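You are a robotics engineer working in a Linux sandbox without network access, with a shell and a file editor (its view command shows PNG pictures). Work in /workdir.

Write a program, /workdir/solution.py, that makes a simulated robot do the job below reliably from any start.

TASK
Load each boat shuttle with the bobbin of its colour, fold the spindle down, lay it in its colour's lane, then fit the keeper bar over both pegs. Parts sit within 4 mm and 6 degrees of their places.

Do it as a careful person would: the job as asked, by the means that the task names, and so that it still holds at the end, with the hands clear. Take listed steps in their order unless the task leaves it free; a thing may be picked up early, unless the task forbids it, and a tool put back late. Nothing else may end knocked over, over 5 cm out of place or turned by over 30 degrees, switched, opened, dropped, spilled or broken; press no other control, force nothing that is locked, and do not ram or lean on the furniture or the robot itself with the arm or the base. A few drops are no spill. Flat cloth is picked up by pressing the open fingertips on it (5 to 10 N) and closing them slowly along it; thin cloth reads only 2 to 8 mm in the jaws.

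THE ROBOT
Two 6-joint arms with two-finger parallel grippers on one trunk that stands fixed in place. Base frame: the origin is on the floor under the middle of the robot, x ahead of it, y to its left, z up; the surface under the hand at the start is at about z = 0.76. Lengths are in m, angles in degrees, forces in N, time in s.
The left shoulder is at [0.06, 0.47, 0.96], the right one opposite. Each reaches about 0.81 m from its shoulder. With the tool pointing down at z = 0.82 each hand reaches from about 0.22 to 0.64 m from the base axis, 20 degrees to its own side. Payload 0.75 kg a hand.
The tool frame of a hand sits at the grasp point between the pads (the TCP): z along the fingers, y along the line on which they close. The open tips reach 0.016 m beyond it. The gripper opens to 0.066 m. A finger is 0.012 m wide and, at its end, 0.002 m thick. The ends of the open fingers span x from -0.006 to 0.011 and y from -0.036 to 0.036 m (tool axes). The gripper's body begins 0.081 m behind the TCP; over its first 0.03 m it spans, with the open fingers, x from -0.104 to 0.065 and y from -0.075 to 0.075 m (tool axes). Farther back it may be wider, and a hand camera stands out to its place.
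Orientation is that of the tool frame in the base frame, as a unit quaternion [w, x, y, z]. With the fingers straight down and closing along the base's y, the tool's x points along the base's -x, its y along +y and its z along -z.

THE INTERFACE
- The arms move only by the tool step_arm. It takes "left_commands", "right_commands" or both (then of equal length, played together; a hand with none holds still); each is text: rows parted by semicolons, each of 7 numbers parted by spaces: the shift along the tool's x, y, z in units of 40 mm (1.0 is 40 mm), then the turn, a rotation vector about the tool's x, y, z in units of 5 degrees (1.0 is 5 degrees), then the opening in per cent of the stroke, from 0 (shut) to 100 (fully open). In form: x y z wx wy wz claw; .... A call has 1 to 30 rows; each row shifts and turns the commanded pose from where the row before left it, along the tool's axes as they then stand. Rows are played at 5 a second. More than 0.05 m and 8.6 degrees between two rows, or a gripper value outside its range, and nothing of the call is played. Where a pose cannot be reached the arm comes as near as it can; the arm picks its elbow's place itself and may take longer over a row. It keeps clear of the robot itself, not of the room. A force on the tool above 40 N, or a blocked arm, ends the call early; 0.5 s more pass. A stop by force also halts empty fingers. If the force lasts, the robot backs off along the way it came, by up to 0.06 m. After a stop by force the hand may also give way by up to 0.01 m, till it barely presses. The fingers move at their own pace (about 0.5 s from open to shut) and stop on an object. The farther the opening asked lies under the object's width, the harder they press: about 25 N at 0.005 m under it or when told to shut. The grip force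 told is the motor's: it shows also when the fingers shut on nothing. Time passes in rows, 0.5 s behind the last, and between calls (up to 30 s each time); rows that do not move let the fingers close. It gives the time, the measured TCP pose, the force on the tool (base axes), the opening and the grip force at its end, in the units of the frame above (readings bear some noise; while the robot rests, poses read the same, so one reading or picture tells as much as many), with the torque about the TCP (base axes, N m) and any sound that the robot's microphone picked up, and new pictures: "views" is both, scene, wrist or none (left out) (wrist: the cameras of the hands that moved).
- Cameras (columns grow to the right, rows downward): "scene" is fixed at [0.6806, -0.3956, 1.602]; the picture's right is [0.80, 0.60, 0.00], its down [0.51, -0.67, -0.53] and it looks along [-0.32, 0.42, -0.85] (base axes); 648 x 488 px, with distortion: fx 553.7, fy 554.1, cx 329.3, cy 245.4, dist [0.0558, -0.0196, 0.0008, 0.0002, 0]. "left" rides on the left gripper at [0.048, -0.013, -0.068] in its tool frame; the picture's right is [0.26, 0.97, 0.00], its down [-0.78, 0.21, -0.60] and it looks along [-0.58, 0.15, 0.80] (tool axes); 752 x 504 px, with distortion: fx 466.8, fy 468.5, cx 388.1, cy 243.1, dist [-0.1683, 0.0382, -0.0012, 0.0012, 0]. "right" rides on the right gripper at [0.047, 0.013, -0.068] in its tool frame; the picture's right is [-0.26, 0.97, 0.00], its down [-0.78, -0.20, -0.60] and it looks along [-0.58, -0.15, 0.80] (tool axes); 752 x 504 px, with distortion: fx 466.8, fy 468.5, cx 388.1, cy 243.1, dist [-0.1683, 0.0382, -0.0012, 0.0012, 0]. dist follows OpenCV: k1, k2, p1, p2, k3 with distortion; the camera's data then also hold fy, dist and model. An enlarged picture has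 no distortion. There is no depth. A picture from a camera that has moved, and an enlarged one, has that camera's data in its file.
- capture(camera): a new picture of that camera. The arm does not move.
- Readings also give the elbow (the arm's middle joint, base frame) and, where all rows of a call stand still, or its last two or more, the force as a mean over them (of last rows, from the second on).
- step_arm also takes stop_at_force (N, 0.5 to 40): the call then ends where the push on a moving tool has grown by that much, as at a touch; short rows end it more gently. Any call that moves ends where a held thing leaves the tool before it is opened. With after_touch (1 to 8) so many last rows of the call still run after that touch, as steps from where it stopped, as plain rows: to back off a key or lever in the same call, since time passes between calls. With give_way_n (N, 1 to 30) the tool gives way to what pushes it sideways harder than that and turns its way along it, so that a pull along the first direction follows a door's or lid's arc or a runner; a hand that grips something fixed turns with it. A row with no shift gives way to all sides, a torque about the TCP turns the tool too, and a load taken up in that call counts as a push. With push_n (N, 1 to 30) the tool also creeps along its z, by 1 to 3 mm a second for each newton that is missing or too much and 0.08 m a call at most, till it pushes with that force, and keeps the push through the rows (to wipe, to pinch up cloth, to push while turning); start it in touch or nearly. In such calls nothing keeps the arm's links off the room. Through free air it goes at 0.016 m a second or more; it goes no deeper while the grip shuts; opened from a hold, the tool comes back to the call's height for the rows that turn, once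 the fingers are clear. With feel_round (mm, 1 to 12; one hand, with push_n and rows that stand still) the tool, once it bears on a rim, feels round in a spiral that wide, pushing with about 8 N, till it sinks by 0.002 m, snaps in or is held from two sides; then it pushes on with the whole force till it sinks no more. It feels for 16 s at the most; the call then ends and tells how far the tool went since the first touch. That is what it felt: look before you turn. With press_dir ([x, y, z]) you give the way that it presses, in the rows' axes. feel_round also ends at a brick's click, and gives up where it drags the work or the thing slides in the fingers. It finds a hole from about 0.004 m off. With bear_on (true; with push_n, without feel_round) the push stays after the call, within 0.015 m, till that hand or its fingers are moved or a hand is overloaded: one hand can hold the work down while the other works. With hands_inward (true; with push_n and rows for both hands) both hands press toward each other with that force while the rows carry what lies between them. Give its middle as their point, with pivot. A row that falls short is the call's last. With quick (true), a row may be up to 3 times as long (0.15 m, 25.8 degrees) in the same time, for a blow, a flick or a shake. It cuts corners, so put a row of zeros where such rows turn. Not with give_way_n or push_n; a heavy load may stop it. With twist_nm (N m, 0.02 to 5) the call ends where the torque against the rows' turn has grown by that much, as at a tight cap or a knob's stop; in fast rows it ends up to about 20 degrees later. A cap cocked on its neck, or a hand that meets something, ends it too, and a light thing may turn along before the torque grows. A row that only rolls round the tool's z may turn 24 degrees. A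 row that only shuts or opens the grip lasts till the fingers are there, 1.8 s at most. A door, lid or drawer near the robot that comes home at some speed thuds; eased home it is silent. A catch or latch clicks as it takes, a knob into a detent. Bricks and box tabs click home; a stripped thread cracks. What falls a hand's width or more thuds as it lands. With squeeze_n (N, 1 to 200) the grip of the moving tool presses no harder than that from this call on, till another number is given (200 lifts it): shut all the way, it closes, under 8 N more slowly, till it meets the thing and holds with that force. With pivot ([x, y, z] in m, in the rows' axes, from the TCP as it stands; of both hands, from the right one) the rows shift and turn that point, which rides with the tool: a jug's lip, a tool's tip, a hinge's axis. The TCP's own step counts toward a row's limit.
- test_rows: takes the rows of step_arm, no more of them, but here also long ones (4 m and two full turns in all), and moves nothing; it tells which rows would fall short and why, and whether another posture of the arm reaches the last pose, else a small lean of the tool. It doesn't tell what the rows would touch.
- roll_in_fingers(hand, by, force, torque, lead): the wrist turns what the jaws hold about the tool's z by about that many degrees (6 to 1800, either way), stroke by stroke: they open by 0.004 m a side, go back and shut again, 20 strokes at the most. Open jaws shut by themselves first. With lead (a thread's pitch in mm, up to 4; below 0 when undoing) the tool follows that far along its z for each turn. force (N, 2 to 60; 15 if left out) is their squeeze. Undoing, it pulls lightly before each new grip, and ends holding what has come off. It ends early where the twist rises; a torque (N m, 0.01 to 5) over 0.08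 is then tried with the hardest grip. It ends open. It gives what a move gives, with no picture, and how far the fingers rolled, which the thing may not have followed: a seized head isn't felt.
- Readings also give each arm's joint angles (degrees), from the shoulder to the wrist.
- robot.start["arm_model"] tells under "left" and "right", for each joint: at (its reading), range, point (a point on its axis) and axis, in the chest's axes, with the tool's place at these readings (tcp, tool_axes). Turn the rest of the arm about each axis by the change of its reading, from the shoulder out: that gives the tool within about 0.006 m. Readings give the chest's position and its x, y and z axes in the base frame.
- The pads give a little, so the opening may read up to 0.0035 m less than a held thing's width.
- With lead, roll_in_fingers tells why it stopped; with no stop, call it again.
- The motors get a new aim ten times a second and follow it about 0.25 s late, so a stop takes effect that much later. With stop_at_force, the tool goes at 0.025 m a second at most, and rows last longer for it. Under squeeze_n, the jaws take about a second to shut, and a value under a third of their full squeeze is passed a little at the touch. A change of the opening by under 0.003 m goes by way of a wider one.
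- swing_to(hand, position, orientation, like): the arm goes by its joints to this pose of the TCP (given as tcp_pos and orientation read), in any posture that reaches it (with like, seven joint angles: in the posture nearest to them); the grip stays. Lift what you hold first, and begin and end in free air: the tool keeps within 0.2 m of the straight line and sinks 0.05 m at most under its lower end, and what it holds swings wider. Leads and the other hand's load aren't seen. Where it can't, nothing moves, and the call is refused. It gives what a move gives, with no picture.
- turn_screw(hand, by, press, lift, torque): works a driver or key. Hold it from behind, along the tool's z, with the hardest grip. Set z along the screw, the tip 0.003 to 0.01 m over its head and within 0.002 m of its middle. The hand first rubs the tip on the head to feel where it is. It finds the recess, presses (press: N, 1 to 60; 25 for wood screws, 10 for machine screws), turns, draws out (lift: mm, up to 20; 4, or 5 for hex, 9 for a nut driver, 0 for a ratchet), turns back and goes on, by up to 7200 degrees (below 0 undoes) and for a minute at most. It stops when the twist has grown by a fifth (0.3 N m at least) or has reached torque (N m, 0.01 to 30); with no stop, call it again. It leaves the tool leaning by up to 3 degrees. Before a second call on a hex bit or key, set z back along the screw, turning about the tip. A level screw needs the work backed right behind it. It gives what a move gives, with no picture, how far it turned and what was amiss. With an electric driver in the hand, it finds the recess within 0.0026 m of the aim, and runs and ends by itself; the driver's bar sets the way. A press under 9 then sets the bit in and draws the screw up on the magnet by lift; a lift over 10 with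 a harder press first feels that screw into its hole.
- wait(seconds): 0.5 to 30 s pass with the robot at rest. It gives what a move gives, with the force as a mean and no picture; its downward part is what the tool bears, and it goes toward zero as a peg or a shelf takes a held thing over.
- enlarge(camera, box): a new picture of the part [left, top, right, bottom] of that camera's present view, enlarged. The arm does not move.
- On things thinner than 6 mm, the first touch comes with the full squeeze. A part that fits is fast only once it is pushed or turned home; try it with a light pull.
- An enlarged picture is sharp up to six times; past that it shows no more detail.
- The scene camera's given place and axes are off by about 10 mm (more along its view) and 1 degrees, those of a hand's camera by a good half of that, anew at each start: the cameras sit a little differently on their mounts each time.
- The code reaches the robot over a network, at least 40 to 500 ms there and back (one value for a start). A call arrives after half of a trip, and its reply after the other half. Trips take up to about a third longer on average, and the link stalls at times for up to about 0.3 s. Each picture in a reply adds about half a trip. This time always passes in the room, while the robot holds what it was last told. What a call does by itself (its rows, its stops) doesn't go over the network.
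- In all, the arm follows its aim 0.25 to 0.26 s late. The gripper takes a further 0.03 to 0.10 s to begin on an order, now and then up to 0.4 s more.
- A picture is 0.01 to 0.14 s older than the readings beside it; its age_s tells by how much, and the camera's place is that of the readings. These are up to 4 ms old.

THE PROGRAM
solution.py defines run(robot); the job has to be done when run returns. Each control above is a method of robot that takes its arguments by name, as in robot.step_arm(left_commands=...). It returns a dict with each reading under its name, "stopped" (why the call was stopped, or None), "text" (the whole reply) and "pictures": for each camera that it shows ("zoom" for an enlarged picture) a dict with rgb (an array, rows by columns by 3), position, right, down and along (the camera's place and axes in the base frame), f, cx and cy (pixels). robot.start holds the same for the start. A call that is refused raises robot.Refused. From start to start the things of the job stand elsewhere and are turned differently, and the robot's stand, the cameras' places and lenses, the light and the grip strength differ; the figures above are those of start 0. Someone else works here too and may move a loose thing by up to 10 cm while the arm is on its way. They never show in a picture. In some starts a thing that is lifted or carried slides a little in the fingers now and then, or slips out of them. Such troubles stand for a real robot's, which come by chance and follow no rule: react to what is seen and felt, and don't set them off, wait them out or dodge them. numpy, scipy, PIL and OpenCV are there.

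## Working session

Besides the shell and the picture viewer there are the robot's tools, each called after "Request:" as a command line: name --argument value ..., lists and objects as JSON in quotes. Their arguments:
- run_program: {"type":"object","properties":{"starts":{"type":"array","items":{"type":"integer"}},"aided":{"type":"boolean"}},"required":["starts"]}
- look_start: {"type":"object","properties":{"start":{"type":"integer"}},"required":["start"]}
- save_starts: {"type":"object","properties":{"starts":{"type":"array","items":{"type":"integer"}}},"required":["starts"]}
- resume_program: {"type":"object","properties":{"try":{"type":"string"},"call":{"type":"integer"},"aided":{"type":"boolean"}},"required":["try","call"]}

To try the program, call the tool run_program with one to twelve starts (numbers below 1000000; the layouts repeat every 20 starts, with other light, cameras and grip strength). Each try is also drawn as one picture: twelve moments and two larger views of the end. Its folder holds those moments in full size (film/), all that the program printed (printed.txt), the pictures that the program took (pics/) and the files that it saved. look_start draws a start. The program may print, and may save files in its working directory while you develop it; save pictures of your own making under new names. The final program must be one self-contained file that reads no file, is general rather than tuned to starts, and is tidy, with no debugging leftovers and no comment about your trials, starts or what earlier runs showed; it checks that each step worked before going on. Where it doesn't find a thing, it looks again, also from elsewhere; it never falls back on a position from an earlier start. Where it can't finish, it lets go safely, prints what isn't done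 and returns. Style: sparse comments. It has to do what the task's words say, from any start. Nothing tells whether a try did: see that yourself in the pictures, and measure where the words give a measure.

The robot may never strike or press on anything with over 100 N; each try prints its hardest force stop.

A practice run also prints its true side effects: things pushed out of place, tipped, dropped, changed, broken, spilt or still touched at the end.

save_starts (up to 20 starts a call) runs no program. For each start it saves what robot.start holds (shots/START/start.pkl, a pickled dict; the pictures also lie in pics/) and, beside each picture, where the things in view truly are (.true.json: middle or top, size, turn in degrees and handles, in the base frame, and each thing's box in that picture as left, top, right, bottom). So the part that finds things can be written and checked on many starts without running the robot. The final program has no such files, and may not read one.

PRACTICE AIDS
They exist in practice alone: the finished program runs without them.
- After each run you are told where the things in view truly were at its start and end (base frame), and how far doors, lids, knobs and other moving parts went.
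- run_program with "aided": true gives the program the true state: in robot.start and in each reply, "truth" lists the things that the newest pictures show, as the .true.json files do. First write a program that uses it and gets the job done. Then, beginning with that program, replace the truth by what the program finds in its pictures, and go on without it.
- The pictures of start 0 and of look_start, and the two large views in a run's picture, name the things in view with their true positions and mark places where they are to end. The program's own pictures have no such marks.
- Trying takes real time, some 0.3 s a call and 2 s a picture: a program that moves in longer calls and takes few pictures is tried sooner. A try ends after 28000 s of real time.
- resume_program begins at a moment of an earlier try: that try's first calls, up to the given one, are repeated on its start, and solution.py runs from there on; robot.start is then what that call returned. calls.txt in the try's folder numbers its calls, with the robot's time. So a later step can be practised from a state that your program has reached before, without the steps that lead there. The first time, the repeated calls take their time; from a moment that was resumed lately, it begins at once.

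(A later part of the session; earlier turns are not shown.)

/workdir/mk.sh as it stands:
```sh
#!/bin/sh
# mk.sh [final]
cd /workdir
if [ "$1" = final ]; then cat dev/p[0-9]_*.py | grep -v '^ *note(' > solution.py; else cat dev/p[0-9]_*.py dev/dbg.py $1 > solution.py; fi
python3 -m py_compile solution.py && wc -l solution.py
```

Request:
run_program --starts '[152,155,156,157]' --aided true

```text
start 152: the program ran to its end; ended at 750 s after 383 calls; force stops 0; side effects: none; picture: runs/031_start152/film.png
truly, at the start (base frame, m): shuttle rack middle [0.353, 0.126, 0.789], turned -89.0 degrees; purple boat shuttle middle [0.35, 0.344, 0.773], turned 176.0 degrees; purple weft bobbin middle [0.384, -0.05, 0.814], turned -82.0 degrees; yellow boat shuttle middle [0.353, 0.419, 0.773], turned -178.0 degrees; yellow weft bobbin middle [0.265, -0.066, 0.814], turned -82.0 degrees; teal boat shuttle middle [0.351, 0.276, 0.773], turned 178.0 degrees; teal weft bobbin middle [0.324, -0.058, 0.814], turned -82.0 degrees; keeper bar middle [0.388, -0.221, 0.767], turned 118.0 degrees; teal shuttle spindle middle [0.403, 0.274, 0.805], turned to 90.0 degrees (shut 0.0, open 90.0); peg board middle [0.324, -0.058, 0.778], turned -82.0 degrees; purple shuttle spindle middle [0.402, 0.34, 0.805], turned to 90.0 degrees (shut 0.0, open 90.0); yarn scale tare button middle [0.544, 0.205, 0.781], slid to -0.0 (shut 0.0, open 0.002); yellow shuttle spindle middle [0.405, 0.421, 0.805], turned to 90.0 degrees (shut 0.0, open 90.0); yarn scale middle [0.63, 0.26, 0.771], turned -90.0 degrees
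truly, at the end (base frame, m): shuttle rack middle [0.353, 0.126, 0.789], turned -89.0 degrees; purple boat shuttle middle [0.352, 0.182, 0.783], turned -178.0 degrees; purple weft bobbin middle [0.35, 0.182, 0.785], turned 102.0 degrees; yellow boat shuttle middle [0.352, 0.126, 0.783], turned 1.0 degrees; yellow weft bobbin middle [0.355, 0.126, 0.785], turned 91.0 degrees; teal boat shuttle middle [0.354, 0.069, 0.783], turned -179.0 degrees; teal weft bobbin middle [0.352, 0.069, 0.785], turned -91.0 degrees; keeper bar middle [0.354, 0.125, 0.806], turned -89.0 degrees; taut yarn hank middle [0.576, -0.55, 0.813], turned -90.0 degrees; purple shuttle spindle middle [0.375, 0.183, 0.786], turned to -0.0 degrees (shut 0.0, open 90.0); yellow shuttle spindle middle [0.33, 0.126, 0.786], turned to -0.0 degrees (shut 0.0, open 90.0)
truly, parts that move: teal shuttle spindle turns from 0 (shut) to 90 (open) degrees: 90 at the start, -0 to 90 on the way, -0 at the end; purple shuttle spindle turns from 0 (shut) to 90 (open) degrees: 90 at the start, -0 to 90 on the way, -0 at the end; yarn scale tare button slides from 0 (shut) to 2 (open) mm: -0 at the start, -0 to -0 on the way, -0 at the end; yellow shuttle spindle turns from 0 (shut) to 90 (open) degrees: 90 at the start, -0 to 90 on the way, -0 at the end
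All three shuttles are loaded and laid, and the bar is fitted.

start 155: the program ran to its end; ended at 735 s after 399 calls; force stops 0; side effects: none; picture: runs/031_start155/film.png
truly, at the start (base frame, m): shuttle rack middle [0.36, 0.077, 0.789], turned -88.0 degrees; purple boat shuttle middle [0.323, 0.299, 0.773], turned -174.0 degrees; purple weft bobbin middle [0.436, -0.082, 0.814], turned -82.0 degrees; yellow boat shuttle middle [0.387, 0.368, 0.773], turned 179.0 degrees; yellow weft bobbin middle [0.318, -0.099, 0.814], turned -82.0 degrees; teal boat shuttle middle [0.358, 0.23, 0.773], turned 180.0 degrees; teal weft bobbin middle [0.377, -0.091, 0.814], turned -82.0 degrees; keeper bar middle [0.377, -0.258, 0.767], turned -53.0 degrees; teal shuttle spindle middle [0.41, 0.23, 0.805], turned to 90.0 degrees (shut 0.0, open 90.0); peg board middle [0.377, -0.091, 0.778], turned -82.0 degrees; purple shuttle spindle middle [0.375, 0.305, 0.805], turned to 90.0 degrees (shut 0.0, open 90.0); yarn scale tare button middle [0.544, 0.155, 0.781], slid to -0.0 (shut 0.0, open 0.002); yellow shuttle spindle middle [0.439, 0.366, 0.805], turned to 90.0 degrees (shut 0.0, open 90.0); yarn scale middle [0.63, 0.21, 0.771], turned -90.0 degrees
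truly, at the end (base frame, m): shuttle rack middle [0.359, 0.077, 0.789], turned -88.0 degrees; purple boat shuttle middle [0.358, 0.132, 0.783], turned -178.0 degrees; purple weft bobbin middle [0.356, 0.132, 0.785], turned -88.0 degrees; yellow boat shuttle middle [0.359, 0.076, 0.783], turned -178.0 degrees; yellow weft bobbin middle [0.358, 0.076, 0.785], turned -88.0 degrees; teal boat shuttle middle [0.36, 0.02, 0.783], turned -178.0 degrees; teal weft bobbin middle [0.358, 0.02, 0.785], turned -89.0 degrees; keeper bar middle [0.36, 0.076, 0.806], turned 92.0 degrees; taut yarn hank middle [0.576, -0.6, 0.813], turned -90.0 degrees; purple shuttle spindle middle [0.381, 0.133, 0.786], turned to -0.0 degrees (shut 0.0, open 90.0)
truly, parts that move: teal shuttle spindle turns from 0 (shut) to 90 (open) degrees: 90 at the start, -0 to 90 on the way, -0 at the end; purple shuttle spindle turns from 0 (shut) to 90 (open) degrees: 90 at the start, -0 to 90 on the way, -0 at the end; yarn scale tare button slides from 0 (shut) to 2 (open) mm: -0 at the start, -0 to -0 on the way, -0 at the end; yellow shuttle spindle turns from 0 (shut) to 90 (open) degrees: 90 at the start, -0 to 90 on the way, -0 at the end
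All three shuttles are loaded and laid, and the bar is fitted.

start 156: the program ran to its end; ended at 931 s after 466 calls; force stops 0; side effects: none; picture: runs/031_start156/film.png
truly, at the start (base frame, m): shuttle rack middle [0.448, 0.082, 0.789], turned -87.0 degrees; purple boat shuttle middle [0.472, 0.309, 0.773], turned -179.0 degrees; purple weft bobbin middle [0.494, -0.089, 0.814], turned -97.0 degrees; yellow boat shuttle middle [0.489, 0.378, 0.773], turned 176.0 degrees; yellow weft bobbin middle [0.374, -0.074, 0.814], turned -97.0 degrees; teal boat shuttle middle [0.425, 0.247, 0.773], turned 176.0 degrees; teal weft bobbin middle [0.434, -0.082, 0.814], turned -97.0 degrees; keeper bar middle [0.398, -0.288, 0.767], turned 117.0 degrees; peg board middle [0.434, -0.082, 0.778], turned -97.0 degrees; teal shuttle spindle middle [0.477, 0.243, 0.805], turned to 90.0 degrees (shut 0.0, open 90.0); purple shuttle spindle middle [0.524, 0.31, 0.805], turned to 90.0 degrees (shut 0.0, open 90.0); yellow shuttle spindle middle [0.541, 0.375, 0.805], turned to 90.0 degrees (shut 0.0, open 90.0); yarn scale tare button middle [0.644, 0.155, 0.781], slid to -0.0 (shut 0.0, open 0.002); yarn scale middle [0.73, 0.21, 0.771], turned -90.0 degrees
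truly, at the end (base frame, m): shuttle rack middle [0.448, 0.082, 0.789], turned -87.0 degrees; purple boat shuttle middle [0.445, 0.138, 0.783], turned -177.0 degrees; purple weft bobbin middle [0.442, 0.138, 0.785], turned -87.0 degrees; yellow boat shuttle middle [0.447, 0.081, 0.783], turned 3.0 degrees; yellow weft bobbin middle [0.448, 0.081, 0.785], turned -87.0 degrees; teal boat shuttle middle [0.449, 0.025, 0.783], turned -177.0 degrees; teal weft bobbin middle [0.447, 0.024, 0.785], turned -87.0 degrees; keeper bar middle [0.448, 0.082, 0.806], turned 93.0 degrees
truly, parts that move: teal shuttle spindle turns from 0 (shut) to 90 (open) degrees: 90 at the start, -0 to 90 on the way, -0 at the end; purple shuttle spindle turns from 0 (shut) to 90 (open) degrees: 90 at the start, -0 to 90 on the way, -0 at the end; yellow shuttle spindle turns from 0 (shut) to 90 (open) degrees: 90 at the start, -0 to 90 on the way, -0 at the end; yarn scale tare button slides from 0 (shut) to 2 (open) mm: -0 at the start, -0 to -0 on the way, -0 at the end
Setback: the purple bobbin does not slide on
Setback: the left arm stopped: stopped in row 8 (left hand): the held thing left the tool; the commanded pose is now the measured one
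All three shuttles are loaded and laid, and the bar is fitted.

start 157: the program ran to its end; ended at 833 s after 450 calls; force stops 0; side effects: none; picture: runs/031_start157/film.png
truly, at the start (base frame, m): shuttle rack middle [0.439, 0.078, 0.789], turned -93.0 degrees; purple boat shuttle middle [0.472, 0.294, 0.773], turned 176.0 degrees; purple weft bobbin middle [0.53, -0.118, 0.814], turned -96.0 degrees; yellow boat shuttle middle [0.569, 0.407, 0.773], turned 14.0 degrees; yellow weft bobbin middle [0.411, -0.105, 0.814], turned -96.0 degrees; teal boat shuttle middle [0.454, 0.228, 0.773], turned -180.0 degrees; teal weft bobbin middle [0.47, -0.112, 0.814], turned -96.0 degrees; keeper bar middle [0.439, -0.197, 0.767], turned 8.0 degrees; teal shuttle spindle middle [0.506, 0.228, 0.805], turned to 90.0 degrees (shut 0.0, open 90.0); peg board middle [0.47, -0.112, 0.778], turned -96.0 degrees; purple shuttle spindle middle [0.524, 0.291, 0.805], turned to 90.0 degrees (shut 0.0, open 90.0); yarn scale tare button middle [0.644, 0.155, 0.781], slid to -0.0 (shut 0.0, open 0.002); yellow shuttle spindle middle [0.519, 0.394, 0.805], turned to 90.0 degrees (shut 0.0, open 90.0)
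truly, at the end (base frame, m): shuttle rack middle [0.439, 0.078, 0.789], turned -93.0 degrees; purple boat shuttle middle [0.44, 0.133, 0.783], turned 177.0 degrees; purple weft bobbin middle [0.438, 0.133, 0.785], turned -103.0 degrees; yellow boat shuttle middle [0.437, 0.078, 0.783], turned -3.0 degrees; yellow weft bobbin middle [0.439, 0.078, 0.785], turned 87.0 degrees; teal boat shuttle middle [0.435, 0.022, 0.783], turned 177.0 degrees; teal weft bobbin middle [0.433, 0.022, 0.785], turned -93.0 degrees; keeper bar middle [0.439, 0.078, 0.806], turned -92.0 degrees
truly, parts that move: teal shuttle spindle turns from 0 (shut) to 90 (open) degrees: 90 at the start, -0 to 90 on the way, -0 at the end; purple shuttle spindle turns from 0 (shut) to 90 (open) degrees: 90 at the start, -0 to 90 on the way, -0 at the end; yarn scale tare button slides from 0 (shut) to 2 (open) mm: -0 at the start, -0 to -0 on the way, -0 at the end; yellow shuttle spindle turns from 0 (shut) to 90 (open) degrees: 90 at the start, -0 to 90 on the way, -0 at the end
All three shuttles are loaded and laid, and the bar is fitted.
```

```bash
cd /workdir; ./mk.sh final; grep -n 'note' solution.py; python3 -m pyflakes solution.py 2>&1 | head; sed -n 398,518p solution.py
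```

```text
1887 solution.py
python3.13: No module named pyflakes
        inside, outside = (self.height - depth,), (self.height - 7,)
        yield self.own(np.r_[lattice(along, ends * self.width / 4, inside), lattice(ends * (self.half - 7), (-2, 2), inside)]), tint, 1
        yield self.own(np.r_[lattice(along, ends * (self.width / 2 + margin), outside),
                             lattice(ends * (self.half + margin), (-4, 4), outside)]), tint, -1


class Shuttle(Beam):
    solids = np.array([block(-61, 51, 14.5, 18, 0, 26), block(-61, 51, -18, -14.5, 0, 26), block(-70, -61, -18, 18, 0, 26),
                       block(51, 70, -18, 18, 0, 26), block(-61, 51, -14.5, 14.5, 0, 4),
                       taper(70, 18, 95, 5, 26), taper(-95, 5, -70, 18, 26)])
    half, section, bite = 95, (36, 26), 15
    levels, quarters, leeway = (0, 15), (0, 1, 2), (4, 4, 3.5)
    hinge = shift(-52, 0, 16)
    blanks = property(lambda self: lattice((-77, -71, 71, 77), (-3, 3), (0,) if self.quarter else ()))

    def edges(self, eye):
        deck_shows = unit(eye - 26 * Z)[2] > 0.2
        for x in (-74, 74):
            yield ring(x, 26.4, 8.1), self.colour, deck_shows
        yield border((-5.05, 0, 26), 55.25, 14), "dark", deck_shows and not self.quarter
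        xs = np.r_[np.arange(2, 55, 6), 66, 75, 83, 91]
        widths = np.r_[np.full(9, 17.9), 17.5, 15.05, 11.3, 6]
        slopes = np.r_[np.zeros(9), .16, .37, .56, .72]
        for end, side, z in itertools.product((1, -1), (1, -1), (26, 0) if self.quarter else (26,)):
            normals = unit(np.c_[end * slopes, np.full(len(xs), side), 0 * xs])
            edge = np.c_[end * xs, side * widths, np.full(len(xs), z)], normals, np.cross(Z, normals)
            front = facing(edge, eye)
            yield edge, "any", (front > 0.03) | ((eye[2] - z) * (z - 13) > 0) if self.quarter else front < -0.03

    def probes(self):
        if self.quarter:
            yield from self.blank_probes("pale", 0, 9)
            yield self.own(lattice((-77, -71, 71, 77), (-3, 3), (self.height,))), self.colour, -1
            return
        for x in (-74, 74):
            yield np.r_[ring(x, 26, 2, 2)[0], ring(x, 26, 5.5, 6)[0]], self.colour, 1
            yield ring(x, 26, 11, 8)[0], self.colour, -0.7
        yield np.r_[lattice((-88, -63, 57, 88), (0,), (26,)), lattice((-45, -15, 15, 45), (-16, 16), (26,))], "wood", 0.7


class Spindle(Part):
    """Its frame lies in the hinge, with z along the rod. A bobbin that has slid outwards leaves it propped on the deck."""
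    solids = np.array([post(0, 2, 10, 98)])
    free_play = doubt(0.05, (0.05, 12, 0.05))
    tip, collar, propped, least_share = 98, 12, 79, 0.85

    @property
    def angle(self):
        """Degrees from upright; 90 is folded down."""
        return turn_vector(self.local[:3, :3])[1] / DEG

    def seats(self):
        return [shift(z=self.collar) @ spin(Z * azimuth * DEG) for azimuth in range(0, 360, 20)]

    def set_angle(self, angle, spread):
        self.reset(self.parent, Shuttle.hinge @ spin(Y * angle * DEG), doubt(0.05, (0.05, spread, 0.05)))

    def lookalikes(self, angles=np.arange(0, 55, 2.5)):
        return [spin(Y * (angle - self.angle) * DEG) for angle in angles]

    def edges(self, eye):
        yield flanks(0, 1.95, 18, 92, 24, eye), "any", True

    def probes(self):
        return []


class Bobbin(Part):
    solids = np.array([post(0, 10, 0, 84)])
    rests = property(lambda self: [shift(z=11)] + [shift(z=z) @ spin(Y * np.pi / 2) for z in (10.5, 25) if self.losses])
    round = True
    free_play, threaded_play = doubt(4, (4, 4, 0)), doubt((0.5, 0.5, 3), (0.5, 0.5, 0))
    ends = np.eye(4), shift(z=84) @ spin(Y * np.pi)
    width = 20
    opening = property(lambda self: 44 if abs(self.pose[2, 2]) > 0.7 else 33)
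    off_collar = property(lambda self: self.local[2, 3] / MM - Spindle.collar)

    def lookalikes(self):
        swings = self.parent.lookalikes(range(0, 91, 10)) if isinstance(self.parent, Spindle) else []
        return [inverse(self.local) @ swing @ self.local @ shift(z=slide) for swing in swings for slide in (0, 7, 14)]

    def grasps(self):
        """Near either end, with the fingers slanting towards the other."""
        for tilt, azimuth, short in itertools.product((20, 30, 40, 50, 60, 70), range(0, 360, 20), (4, 10, 13)):
            grasp = shift(z=62) @ pointing(azimuth * DEG, tilt * DEG) @ shift(z=-short)
            for end in self.ends:
                yield (tilt - 20) / 4 + short - 4, end @ grasp

    def edges(self, eye):
        yield flanks(0, 10.2, 8, 76, 18, eye), self.colour, True
        for end, outwards in ((0, -1), (84, 1)):
            slant = unit(eye - Z * end)[2] * outwards
            rim, neck = ring(0, end - 0.15 * outwards, 10.3, 32), ring(0, end - 3.65 * outwards, 10.2, 32)
            front = facing(rim, eye)
            if slant > 0.15:
                yield rim, "white", front < -0.1
                yield neck, "not " + self.colour, front > 0.15
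            else:
                yield neck, self.colour, front > 0.15
            if slant > 0.6:
                yield ring(0, end - 1.55 * outwards, 2.9, 12), "dark", True

    def probes(self):
        yield lattice((7,), (-6.5, 0, 6.5), (10, 25, 42, 59, 72)), self.colour, 1
        yield lattice((0,), (-14, 14), (10, 25, 42, 59, 74)), self.colour, -0.8
        yield np.r_[lattice((-5, 5), (-5, 5), (84,)), lattice((11,), (-3, 3), (-3,))], self.colour, -1
        yield lattice((-5, 5), (-5, 5), (84,)), "white", 0.8


class Rack(Part):
    lanes = {"purple": -56, "yellow": 0, "teal": 56}
    pegs = (-97, 97)
    free_play = doubt((6, 6, 0.5), (0.3, 0.3, 3))
    floor, shoulder = 10, 39
    margins = lattice((-100, -85, 85, 100), (-90, -50, 50, 90), (17,))
    solids = np.array([block(-110, 110, -104, 104, 0, 16.5)]
                      + [post(x, *size) for x in pegs for size in ((8, 17, 39), (4, 39, 59))])

    def seats(self, part):
        """Where a shuttle or the bar belongs, either way round."""
        seat = shift(self.lanes[part.colour], 0, self.floor) @ spin(Z * np.pi / 2) if part.colour else shift(z=self.shoulder)
```

```bash
cd /workdir; cat dev/p4_arm.py dev/p5_world.py
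```

```text
# ---------------------------------------------------------------- arms

JOINTS = [0, 1, 3, 4, 5, 6]
OPEN = 66


class Linkage(Node):
    """An arm's six joints. Its state is their zero offsets."""
    play = np.diag((np.array([1, 1, 1, 3, 3, 3]) * DEG) ** 2)

    def __init__(self, belief, model, chest):
        super().__init__(belief, self.play, Node(belief, doubt(9, 0.05)))
        self.zero = np.radians(model["at"])[JOINTS]
        self.limits = np.radians(model["range"])[JOINTS]
        self.axes = unit(np.array(model["axis"])[JOINTS])
        self.pivots = np.array(model["point"])[JOINTS] + chest
        self.end = frame(model["tcp"] + chest, Rotation.from_matrix(np.transpose(model["tool_axes"])).as_matrix())
        self.offsets, self.angles = np.zeros(6), self.zero
        self.correct(np.zeros(6))

    def chain(self, angles):
        """Tool pose, joint axes and joint places of the ideal arm."""
        pose, axes, pivots = np.eye(4), [], []
        for axis, pivot, angle in zip(self.axes, self.pivots, angles - self.zero):
            axes.append(pose[:3, :3] @ axis)
            pivots.append(carry(pose, pivot))
            rotation = turn(axis * angle)
            pose = pose @ frame(pivot - rotation @ pivot, rotation)
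        return pose @ self.end, np.array(axes), np.array(pivots)

    def jacobian(self, angles):
        pose, axes, pivots = self.chain(angles)
        return pose, np.r_[np.cross(axes, pose[:3, 3] - pivots).T, axes.T]

    def screws(self, angles):
        _, axes, pivots = self.chain(angles)
        return np.r_[np.cross(pivots, axes).T, axes.T]

    def own_sway(self):
        return adjoint(self.parent.pose) @ self.screws(self.angles + self.offsets)

    def correct(self, error):
        self.offsets = self.offsets + error
        self.local = self.chain(self.angles + self.offsets)[0]

    def read(self, angles, tool):
        """Takes the joint readings, refined by the finer reading of the tool's pose."""
        pose, jacobian = self.jacobian(angles)
        trust = np.r_[[1 / (0.07 * MM)] * 3, [1 / (0.05 * DEG)] * 3]
        rows = np.r_[jacobian * trust[:, None], np.eye(6) / (0.04 * DEG)]
        self.angles = angles + np.linalg.lstsq(rows, np.r_[gap(tool, pose) * trust, np.zeros(6)], rcond=None)[0]
        self.correct(np.zeros(6))

    def tool_at(self, angles):
        return self.parent.pose @ self.chain(angles + self.offsets)[0]

    def solve(self, goal, angles):
        """Joint readings that put the real tool at the goal, or None."""
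        goal, angles = inverse(self.parent.pose) @ goal, angles + self.offsets
        for _ in range(20):
            pose, jacobian = self.jacobian(angles)
            error = gap(goal, pose)
            if np.abs(error).max() < 1e-5:
                angles = (angles - self.offsets + np.pi) % (2 * np.pi) - np.pi
                return angles if self.slack(angles) > 0 else None
            step = np.linalg.solve(jacobian.T @ jacobian + 1e-5 * np.eye(6), jacobian.T @ error)
            angles = angles + step / max(1, np.abs(step).max() / 0.5)
        return None

    def slack(self, angles):
        """How far the posture is from joint limits, a straight elbow and a straight wrist."""
        return min((angles - self.limits[:, 0]).min() - 4 * DEG, (self.limits[:, 1] - angles).min() - 4 * DEG,
                   angles[2] - 24 * DEG, angles[4] - 14 * DEG)


class Lag:
    """How far each joint trails its aim: a rigid drift of the commanded pose, friction and sag."""

    def __init__(self, linkage):
        self.linkage = linkage
        self.state = np.r_[np.zeros(6), .3, .65, .46, .2, .2, .3, 0, 0, -.2, 0, 0, 0] * DEG
        self.covariance = np.diag((np.repeat([0, 0.12, 0.25], 6) * DEG) ** 2)
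        self.upset(0.5)

    def upset(self, degrees):
        screws = self.linkage.screws(self.linkage.angles) * degrees * DEG
        self.covariance[:6, :6] += screws @ screws.T

    def terms(self, angles, ways):
        return np.c_[np.linalg.inv(self.linkage.screws(angles)), np.diag(ways), np.eye(6)]

    def lead(self, angles, ways=np.zeros(6)):
        return self.terms(angles, ways) @ self.state

    def learn(self, aim, ways):
        self.covariance += np.diag((np.repeat([0, 0.04, 0.07], 6) * DEG) ** 2)
        self.upset(0.02)
        rows = self.terms(self.linkage.angles, ways)[ways != 0]
        misses = np.clip((aim - self.linkage.angles)[ways != 0] - rows @ self.state, -2 * DEG, 2 * DEG)
        noise = np.eye(len(rows)) * (0.15 * DEG) ** 2
        gain = np.linalg.solve(rows @ self.covariance @ rows.T + noise, rows @ self.covariance).T
        self.state += gain @ misses
        self.covariance -= gain @ rows @ self.covariance


def finger_solids(opening):
    y = opening / 2
    finger = np.array([wedge((-13, 15, y, y + 14, -14), (-6, 7, y, y + 2, 16)),
                       wedge((-26, 27, y, y + 30, -62), (-13, 15, y, y + 14, -14)),
                       block(12, 32, y, y + 34, -62, -35)])
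    return np.r_[finger, finger * (1, -1, 1)]


def link_solid(start, end, radius):
    axes = Rotation.align_vectors([end - start], [Z])[0].as_matrix()
    return carry(frame(start, axes), post(0, radius, 0, length(end - start) / MM))


class Arm:
    def __init__(self, robot, belief, side):
        self.robot, self.side, start = robot, side, robot.start
        self.linkage = Linkage(belief, start["arm_model"][side], np.array(start["chest position"]))
        self.tool = Node(belief, doubt(0, 0), self.linkage)
        self.read(start)
        mount = inverse(self.tool.pose) @ camera_pose(start["pictures"][side])
        self.camera = Node(belief, doubt(7, 0.7), self.tool, mount)
        y = mount[1, 3] / MM
        self.body = np.array([block(38, 72, y - 17, y + 17, -86, -52), block(-35, 65, -75, 75, -135, -81),
                              block(-104, -35, -40, 40, -170, -95), block(-45, 45, -45, 45, -245, -135)])
        self.home = self.aim = self.angles
        self.lag = Lag(self.linkage)
        self.claw = 100

    @property
    def angles(self):
        return self.linkage.angles

    def read(self, reply):
        self.reply = reply
        axes = Rotation.from_quat(np.roll(reply[self.side + "_orientation"], -1)).as_matrix()
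        self.linkage.read(np.radians(reply[self.side + "_joint angles"])[JOINTS], frame(reply[self.side + "_tcp_pos"], axes))
        self.tool.reset(self.linkage, np.eye(4), doubt(0.15, 0.04))
        self.opening = reply[self.side + "_grip_width"] / MM

    def distrust(self, boost):
        self.linkage.loosen(self.linkage.play * boost / 25)
        self.linkage.parent.loosen(doubt(2, 0) * boost)
        self.camera.loosen(doubt(1.5, 0.15) * boost)

    def solids(self, angles=None, opening=None):
        """Six solids for the fingers, four for the hand and two for the arm, in the base frame."""
        angles = self.angles if angles is None else angles
        tool, _, pivots = self.linkage.chain(angles + self.linkage.offsets)
        hand = carry(tool, np.r_[finger_solids(self.opening if opening is None else opening), self.body])
        links = [link_solid(pivots[2], pivots[4], 40), link_solid(pivots[1], pivots[2], 45)]
        return carry(self.linkage.parent.pose, np.r_[hand, links])

    def blinds(self):
        """What the fingers hide from their own camera."""
        return np.r_[self.solids()[[0, 3]], self.solids(opening=self.opening + 9)[[1, 2, 4, 5]]]

    def line(self, goals, angles=None):
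        """Postures along straight lines through the tool poses, or None."""
        path = [self.angles if angles is None else angles]
        for goal in goals:
            start = self.linkage.tool_at(path[-1])
            way = gap(goal, start)
            count = int(max(length(way[:3]) / (15 * MM), length(way[3:]) / (5 * DEG))) + 1
            for share in np.arange(1, count + 1) / count:
                pose = frame(start[:3, 3] + share * way[:3], turn(share * way[3:]) @ start[:3, :3])
                angles = self.linkage.solve(pose, path[-1])
                if angles is None or np.abs(angles - path[-1]).max() > 25 * DEG:
                    return None
                path.append(angles)
        return path

    def posture(self, goal):
        """Joint readings for the goal with the elbow up and the wrist bent down, or None."""
        wrist = carry(goal, (0, 0, -0.2)) - self.linkage.pivots[1]
        if length(wrist) > 0.62:
            return None
        seed = self.home + np.r_[(heading(wrist) - heading(self.linkage.end[:3, 3] - self.linkage.pivots[1]))
                                 * np.sign(self.linkage.axes[0, 2]), np.zeros(5)]
        seed[5] += untwist(inverse(self.linkage.tool_at(seed)) @ goal)[5] * np.sign(self.linkage.axes[5] @ self.linkage.end[:3, 2])
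        return self.linkage.solve(goal, seed)

    def paced(self, path, pace):
        """The path in rows of at most pace mm, with a gentle start and end."""
        poses = [self.linkage.chain(angles)[0] for angles in path]
        steps = [max(length(gap(b, a)[:3]) / (pace * MM), length(gap(b, a)[3:]) / (pace * 0.2 * DEG),
                     np.abs(qb - qa).max() / (pace * 0.2 * DEG))
                 for a, b, qa, qb in zip(poses, poses[1:], path, path[1:])]
        marks = np.r_[0, np.cumsum(steps)]
        speeds = np.ones(int(marks[-1] + 1.5))
        speeds[[0, -1]] = 0.5
        times = np.cumsum(speeds) / speeds.sum() * marks[-1]
        return np.transpose([np.interp(times, marks, joint) for joint in np.transpose(path)])

    def follow(self, path, pace=32, free=True):
        """Moves along the postures. Each joint is led by its lag, which is learnt in free air."""
        aims, last, ways = [], self.angles, np.zeros(6)
        for angles in self.paced(path, pace):
            moving = np.abs(angles - last) > 0.05 * DEG
            ways, last = np.where(moving, np.sign(angles - last), ways), np.where(moving, angles, last)
            aims.append(angles + self.lag.lead(angles, ways))
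        self.play(aims)
        if free and ways.any():
            self.lag.learn(self.aim, ways)

    def play(self, aims, views="none"):
        steps, last = [], self.aim
        for aim in aims:
            way = gap(self.linkage.chain(aim)[0], self.linkage.chain(last)[0])
            count = int(max(length(way[:3]) / (44 * MM), length(way[3:]) / (7.5 * DEG))) + 1
            steps += list(np.linspace(last, aim, count + 1)[1:])
            last = aim
        for first in range(0, len(steps), 30):
            batch = steps[first:first + 30]
            poses = [self.linkage.chain(angles)[0] for angles in [self.aim, *batch]]
            rows = [gap(inverse(a) @ b, np.eye(4)) / np.repeat([40 * MM, 5 * DEG], 3) for a, b in zip(poses, poses[1:])]
            text = ";".join(" ".join(f"{value:.5f}" for value in (*row, self.claw)) for row in rows)
            self.read(self.robot.step_arm(**{self.side + "_commands": text}, views=views))
            self.aim = batch[-1]
            if self.reply["stopped"]:
                self.aim = self.angles + self.lag.lead(self.angles)
                self.lag.upset(1)
                raise Setback(f"the {self.side} arm stopped: {self.reply['stopped']}")

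    def go(self, *goals, pace=20, free=True):
        path = self.line(goals)
        if path is None:
            raise Setback(f"the {self.side} arm cannot reach")
        self.follow(path, pace, free)

    def creep(self, goal, points, free=True):
        """A short move that takes the points to their places and leaves the jerky wrist joints at rest."""
        angles, used, weights = self.angles.copy(), [0, 1, 2, 5][:2 + len(points)], (1, 1, 0.2)
        for _ in range(3):
            _, axes, pivots = self.linkage.chain(angles + self.linkage.offsets)
            places = carry(self.linkage.tool_at(angles), points)
            change = np.cross(axes[used, None], places - pivots[used, None]) * weights
            wanted = (carry(goal, points) - places) * weights
            angles[used] += np.linalg.lstsq(change.reshape(len(used), -1).T, wanted.ravel(), rcond=None)[0]
        self.follow([self.angles, angles], 5, free)

    def miss(self, goal, points):
        """Offsets, in mm, of points that ride on the tool from where they would be at the goal."""
        return (carry(self.tool.pose, points) - carry(goal, points)) / MM

    def settle(self, goal, tolerance, points=((0, 0, 0),), tries=5):
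        """Nudges till the points are within tolerance (mm) across, and nearly so in height."""
        for _ in range(tries):
            misses = self.miss(goal, points)
            if length(gap(goal, self.tool.pose)[3:]) > 2.5 * DEG or length(misses).max() > 10:
                self.go(goal)
            elif length(misses[:, :2]).max() > tolerance or abs(misses[:, 2].mean()) > 1.3 * tolerance:
                self.creep(goal, points)
            else:
                return

    def open_to(self, opening):
        """The fingers go to this opening (mm) with the next move."""
        self.claw = np.clip(100 * opening / OPEN, 0, 100)

    def grip(self, opening):
        self.open_to(opening)
        self.play([self.aim] * 2)


# ---------------------------------------------------------------- what is where

class World:
    def __init__(self, robot):
        self.robot, self.belief = robot, Belief()
        self.arms = [Arm(robot, self.belief, side) for side in ("left", "right")]
        pictures = robot.start["pictures"]
        self.scene_camera = Node(self.belief, doubt((8, 8, 16), 1), local=camera_pose(pictures["scene"]))
        self.overview = View(pictures["scene"], self.scene_camera, NOTHING)
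        views = [self.overview, *(View(pictures[arm.side], arm.camera, NOTHING) for arm in self.arms)]
        self.casts, self.tans = {view.camera: view.cast() for view in views}, {view.camera: [0.35] for view in views}
        self.rack, self.bar = Rack(self.belief), Bar(self.belief)
        self.shuttles, self.spindles, self.bobbins = (
            {colour: kind(self.belief, colour) for colour in COLOURS} for kind in (Shuttle, Spindle, Bobbin))
        self.loose = [self.rack, *self.shuttles.values(), *self.bobbins.values(), self.bar]
        self.parts = self.loose + list(self.spindles.values())
        self.fixtures, self.bench, self.upset = [], [], False

    def holder(self, part):
        return next((arm for arm in self.arms if part.rides_on(arm.tool)), None)

    def load_of(self, arm):
        return next((part for part in self.loose if part.parent is arm.tool), None)

    def is_seated(self, part):
        if not (part.found and self.rack.found) or self.holder(part):
            return False
        marks = lattice((-part.half, part.half), (-part.width / 2, part.width / 2), (0,)) * MM
        errors = [carry(inverse(self.rack.pose @ seat) @ part.pose, marks) - marks for seat in self.rack.seats(part)]
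        return any((np.abs(error) / MM < part.leeway).all() for error in errors)

    def solids_but(self, part):
        """Of all that is known and does not ride on the part."""
        solids = [carry(p.pose, p.solids) for p in self.parts if p.found and not p.rides_on(part)]
        return np.concatenate([NOTHING, *solids, *self.fixtures])

    def arm_solids(self, camera):
        return np.concatenate([arm.blinds() if camera is arm.camera else arm.solids() for arm in self.arms])

    # ------------------------------------------------------------ changes of hold

    def clamp(self, part, arm):
        """The pads centre the part and square it; it can still slide and turn between them."""
        local = inverse(arm.tool.pose) @ part.pose @ inverse(part.lying)
        across = unit(np.cross(local[:3, 2], np.cross(Y, local[:3, 2]))) if part.round else local[:3, 1] * np.sign(local[1, 1])
        local = spin(np.cross(across, Y)) @ local
        local[1, 3] = 0
        local = local @ part.lying
        part.losses = 0
        part.reset(arm.tool, local, seen_from(local, doubt((1.5, 0.3, 1.5), (0.5, 2.5, 0.5))))
        part.play = seen_from(local, doubt((4, 0.6, 4), (3, 7, 2)))

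    def leave(self, part, base=None):
        part.attach(base, part.free_play / 4)
        part.play = part.free_play

    def thread(self, part, base, seat):
        """The part has slid home over the rods of base."""
        part.play = part.threaded_play
        part.reset(base, seat, part.play)

    def discover(self, part, pose):
        """Starts a part afresh: flat on the table, or loosely placed if other things lie under it."""
        rest = min(part.rests, key=lambda rest: abs(abs(rest[2, 2]) - abs(pose[2, 2])) + abs(TABLE + rest[2, 3] - pose[2, 3]))
        standing = rest[2, 2] > 0.5
        level = spin(Z * heading(pose[:3, 2 if part.round and not standing else 0])) @ rest
        level[:3, 3] = *pose[:2, 3], TABLE + rest[2, 3]
        part.placed, part.play = True, part.free_play
        if part.round:
            part.reset(None, level, doubt((30, 30, 8 if part.losses else 3), (3, 3, 0)) if standing else doubt((8, 30, 30), (20, 6, 0)))
        elif part is not self.rack and room(carry(level, part.skin) * (1, 1, 0) + Z * (TABLE + 8 * MM), self.solids_but(part)) < -4 * MM:
            part.reset(None, level, seen_from(part.lying, doubt((30, 30, 15), (10, 6, 20))))
        else:
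            level[2, 3] = TABLE + part.lying[2, 3]
            part.reset(None, level, seen_from(part.lying, doubt((30, 30, 1), (0.5, 0.5, 20))))
            part.play = seen_from(part.lying, doubt((6, 6, 0.5), (0.4, 0.4, 4)))
        if not self.upset:
            self.bench.append(carry(level, part.skin)[:, :2])
        if isinstance(part, Shuttle) and not self.spindles[part.colour].placed:
            spindle = self.spindles[part.colour]
            spindle.placed, spindle.parent = True, part
            spindle.set_angle(0, 0.3)

    # ------------------------------------------------------------ taking pictures

    def glance(self, arm, *wanted, witnessed=()):
        arm.play([arm.aim], views="wrist")
        return self.study(arm.reply["pictures"][arm.side], arm.camera, wanted, witnessed)

    def scan(self, *wanted):
        return self.study(self.robot.capture(camera="scene")["pictures"]["scene"], self.scene_camera, wanted)

    def zoom(self, points, *wanted):
        """Enlarges the scene picture round the points."""
        pixels = self.overview.project(carry(inverse(self.scene_camera.pose), points))
        size = self.overview.size
        half = size / 2 * np.clip(((np.ptp(pixels, axis=0) + 30) / size).max(), 1 / 6, 1)
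        middle = np.clip((pixels.min(0) + pixels.max(0)) / 2, half, size - half)
        box = [int(value) for value in (*(middle - half), *(middle + half))]
        return self.study(self.robot.enlarge(camera="scene", box=box)["pictures"]["zoom"], self.scene_camera, wanted)

    def inspect(self, *parts):
        return self.zoom(np.concatenate([carry(part.pose, part.skin) for part in parts]), *parts)

    # ------------------------------------------------------------ reading them

    def study(self, picture, camera, wanted, witnessed=()):
        """Updates all parts in the picture, hunts for those wanted, and gives the sightings by part.
        Witnessed are the sightings that the scene camera has just had."""
        view, seen = View(picture, camera, self.arm_solids(camera), np.median(self.tans[camera]), self.casts[camera]), {}
        parts = [part for part in self.parts if part in self.loose or part in wanted]
        for part in sorted(parts, key=lambda part: part not in wanted and part is not self.rack):
            witness = witnessed[part] if part in witnessed and not self.holder(part) else None
            sighting = self.locate(view, part, part in wanted, witness is not None)
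            if sighting and self.accept(camera, part, sighting, part in wanted, witness, seen):
                seen[part] = sighting
            if witness or part in seen:
                part.missed = False
        if self.rack in seen and not self.upset:
            self.tans[camera] += list(view.sample(view.hsv, carry(seen[self.rack].pose, self.rack.margins * MM))[:, 1])
        return seen

    def locate(self, view, part, wanted, vouched):
        others = [carry(p.pose, p.solids) for p in self.parts if p.found and p is not part]
        solids = carry(inverse(view.camera.pose), np.concatenate(others + [self.arm_solids(view.camera)]))
        best = self.track(view, part, solids) if part.found else None
        if vouched:
            best = best or self.track(view, part, solids, doubt(9, 2))
        elif wanted and part.parent is None and (best.share < 0.8 if best else part.missed or not part.found):
            best = self.hunt(view, part, solids, best.score + 8 if best else 0) or best
        return best if best and best.hits >= (16 if wanted else 40) else None

    def surprises(self, sighting, part, camera):
        return self.belief.surprise(part, camera, sighting.pose, sighting.weight) > 30

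    def accept(self, camera, part, sighting, wanted, witness, seen):
        """A surprise means that the part or its base has moved or, if the scene camera denies that, that the arm is ill calibrated."""
        for boost in (1, 4, 16):
            if not self.surprises(sighting, part, camera):
                break
            if witness and sighting.share < 0.8 or not wanted and (sighting.hits < 60 or camera is not self.scene_camera):
                return False
            for other in self.parts:
                if part.rides_on(other) and other not in seen:
                    other.loosen(other.play * boost)
            if witness:
                self.belief.observe(part, self.scene_camera, witness.pose, witness.weight)
                next(arm for arm in self.arms if arm.camera is camera).distrust(boost)
        self.belief.observe(part, camera, sighting.pose, sighting.weight)
        return True

    def track(self, view, part, solids, more=0):
        """Looks near the expected place. A part that should show there and does not is marked as missed."""
        expected, spread = inverse(view.camera.pose) @ part.pose, self.belief.spread(part, view.camera) + more
        showing = len(view.outline(part, expected, solids)[0])
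        if showing < 16:
            return None
        play, wide = spread + part.play / 2 + doubt(0.5, 0.2), 2 * spread + part.play
        best = self.best_fit(view, part, [(expected, 4)], play, solids)
        if best is None or best.share < 0.9:
            draws = expected @ twists(DICE.multivariate_normal(np.zeros(6), wide, 3000))
            guesses = [(part.without_spin(pose, expected), span) for pose in view.sift(part, draws, wide / 12, 2)
                       for span in {4, max(4, np.sqrt(wide.diagonal()[:3].max()) * 1.2 / MM)}]
            guesses += [(expected @ move, 4) for move in part.lookalikes()]
            other = self.best_fit(view, part, guesses, play, solids)
            if best is None or other is not None and other.score > best.score + 4:
                best = other
        if best and (best.share < 0.75 or best.hits < part.edge_count / 5) and self.surprises(best, part, view.camera):
            best = None
        if best is None and showing > part.edge_count / 2:
            part.missed = True
        return best

    def hunt(self, view, part, solids, least):
        """Looks all over the picture for a fit that scores over least; close views also for a lost part that is overturned."""
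        before, finds, spread = part.quarter, {}, doubt(15 if part is self.rack else 4, 2)
        for quarter in part.quarters if (part.losses or before) and view.is_close else (0,):
            part.quarter, likeness = quarter, 0.5 if quarter else 0.3
            guesses = []
            for rest in part.rests:
                propped = rest[2, 3] > part.rests[0][2, 3]
                steps = seen_from(rest, doubt((4, 4, 2), 2) if propped else doubt((4, 4, 0.5), (0.3, 0.3, 2)))
                guesses += view.sift(part, view.scatter(part, rest), steps, 4)
            best = self.best_fit(view, part, itertools.product([guess @ flip for guess in guesses for flip in part.flips], (4, 10)),
                                 spread, solids, likeness)
            if best:
                best = self.best_fit(view, part, [(best.pose @ move, 4) for move in (*part.flips, *part.lookalikes())], spread, solids, likeness)
            if best and best.score > least and best.hits >= 0.35 * part.edge_count and self.is_credible(view, part, best, solids):
                finds[quarter] = best
        part.quarter = max(finds, key=lambda quarter: finds[quarter].score, default=before)
        if not finds:
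            return None
        self.discover(part, part.without_spin(view.camera.pose @ finds[part.quarter].pose, part.pose))
        expected = inverse(view.camera.pose) @ part.pose
        return view.fit(part, part.without_spin(finds[part.quarter].pose, expected), spread, solids)

    def is_credible(self, view, part, sighting, solids):
        """An overturned part has few marks: it must not lie inside another, and needs good tints if its holes don't show."""
        if not part.quarter:
            return sighting.holed == part.holed
        body = carry(view.camera.pose @ sighting.pose, np.r_[part.skin, part.solids.mean(1)])
        return room(body, self.solids_but(part)) > -6 * MM and (
            sighting.holed == part.holed or view.likeness(part, sighting.pose[None], solids)[0] > 0.75)

    def best_fit(self, view, part, guesses, spread, solids, likeness=None):
        """Near the expected place, edges that fit well count even if the tints are off."""
        def is_good(sighting):
            if not view.is_blank(carry(sighting.pose, part.blanks * MM)):
                return False
            if likeness is None and sighting.share > 0.85 and (sighting.hits > part.edge_count / 2 or self.holder(part)):
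                return True
            return sighting.share > part.least_share and view.likeness(part, sighting.pose[None], solids)[0] > (likeness or 0.05)

        sightings = [view.fit(part, guess, spread, solids, span) for guess, span in guesses]
        return max(filter(is_good, sightings), key=lambda sighting: sighting.score, default=None)
```

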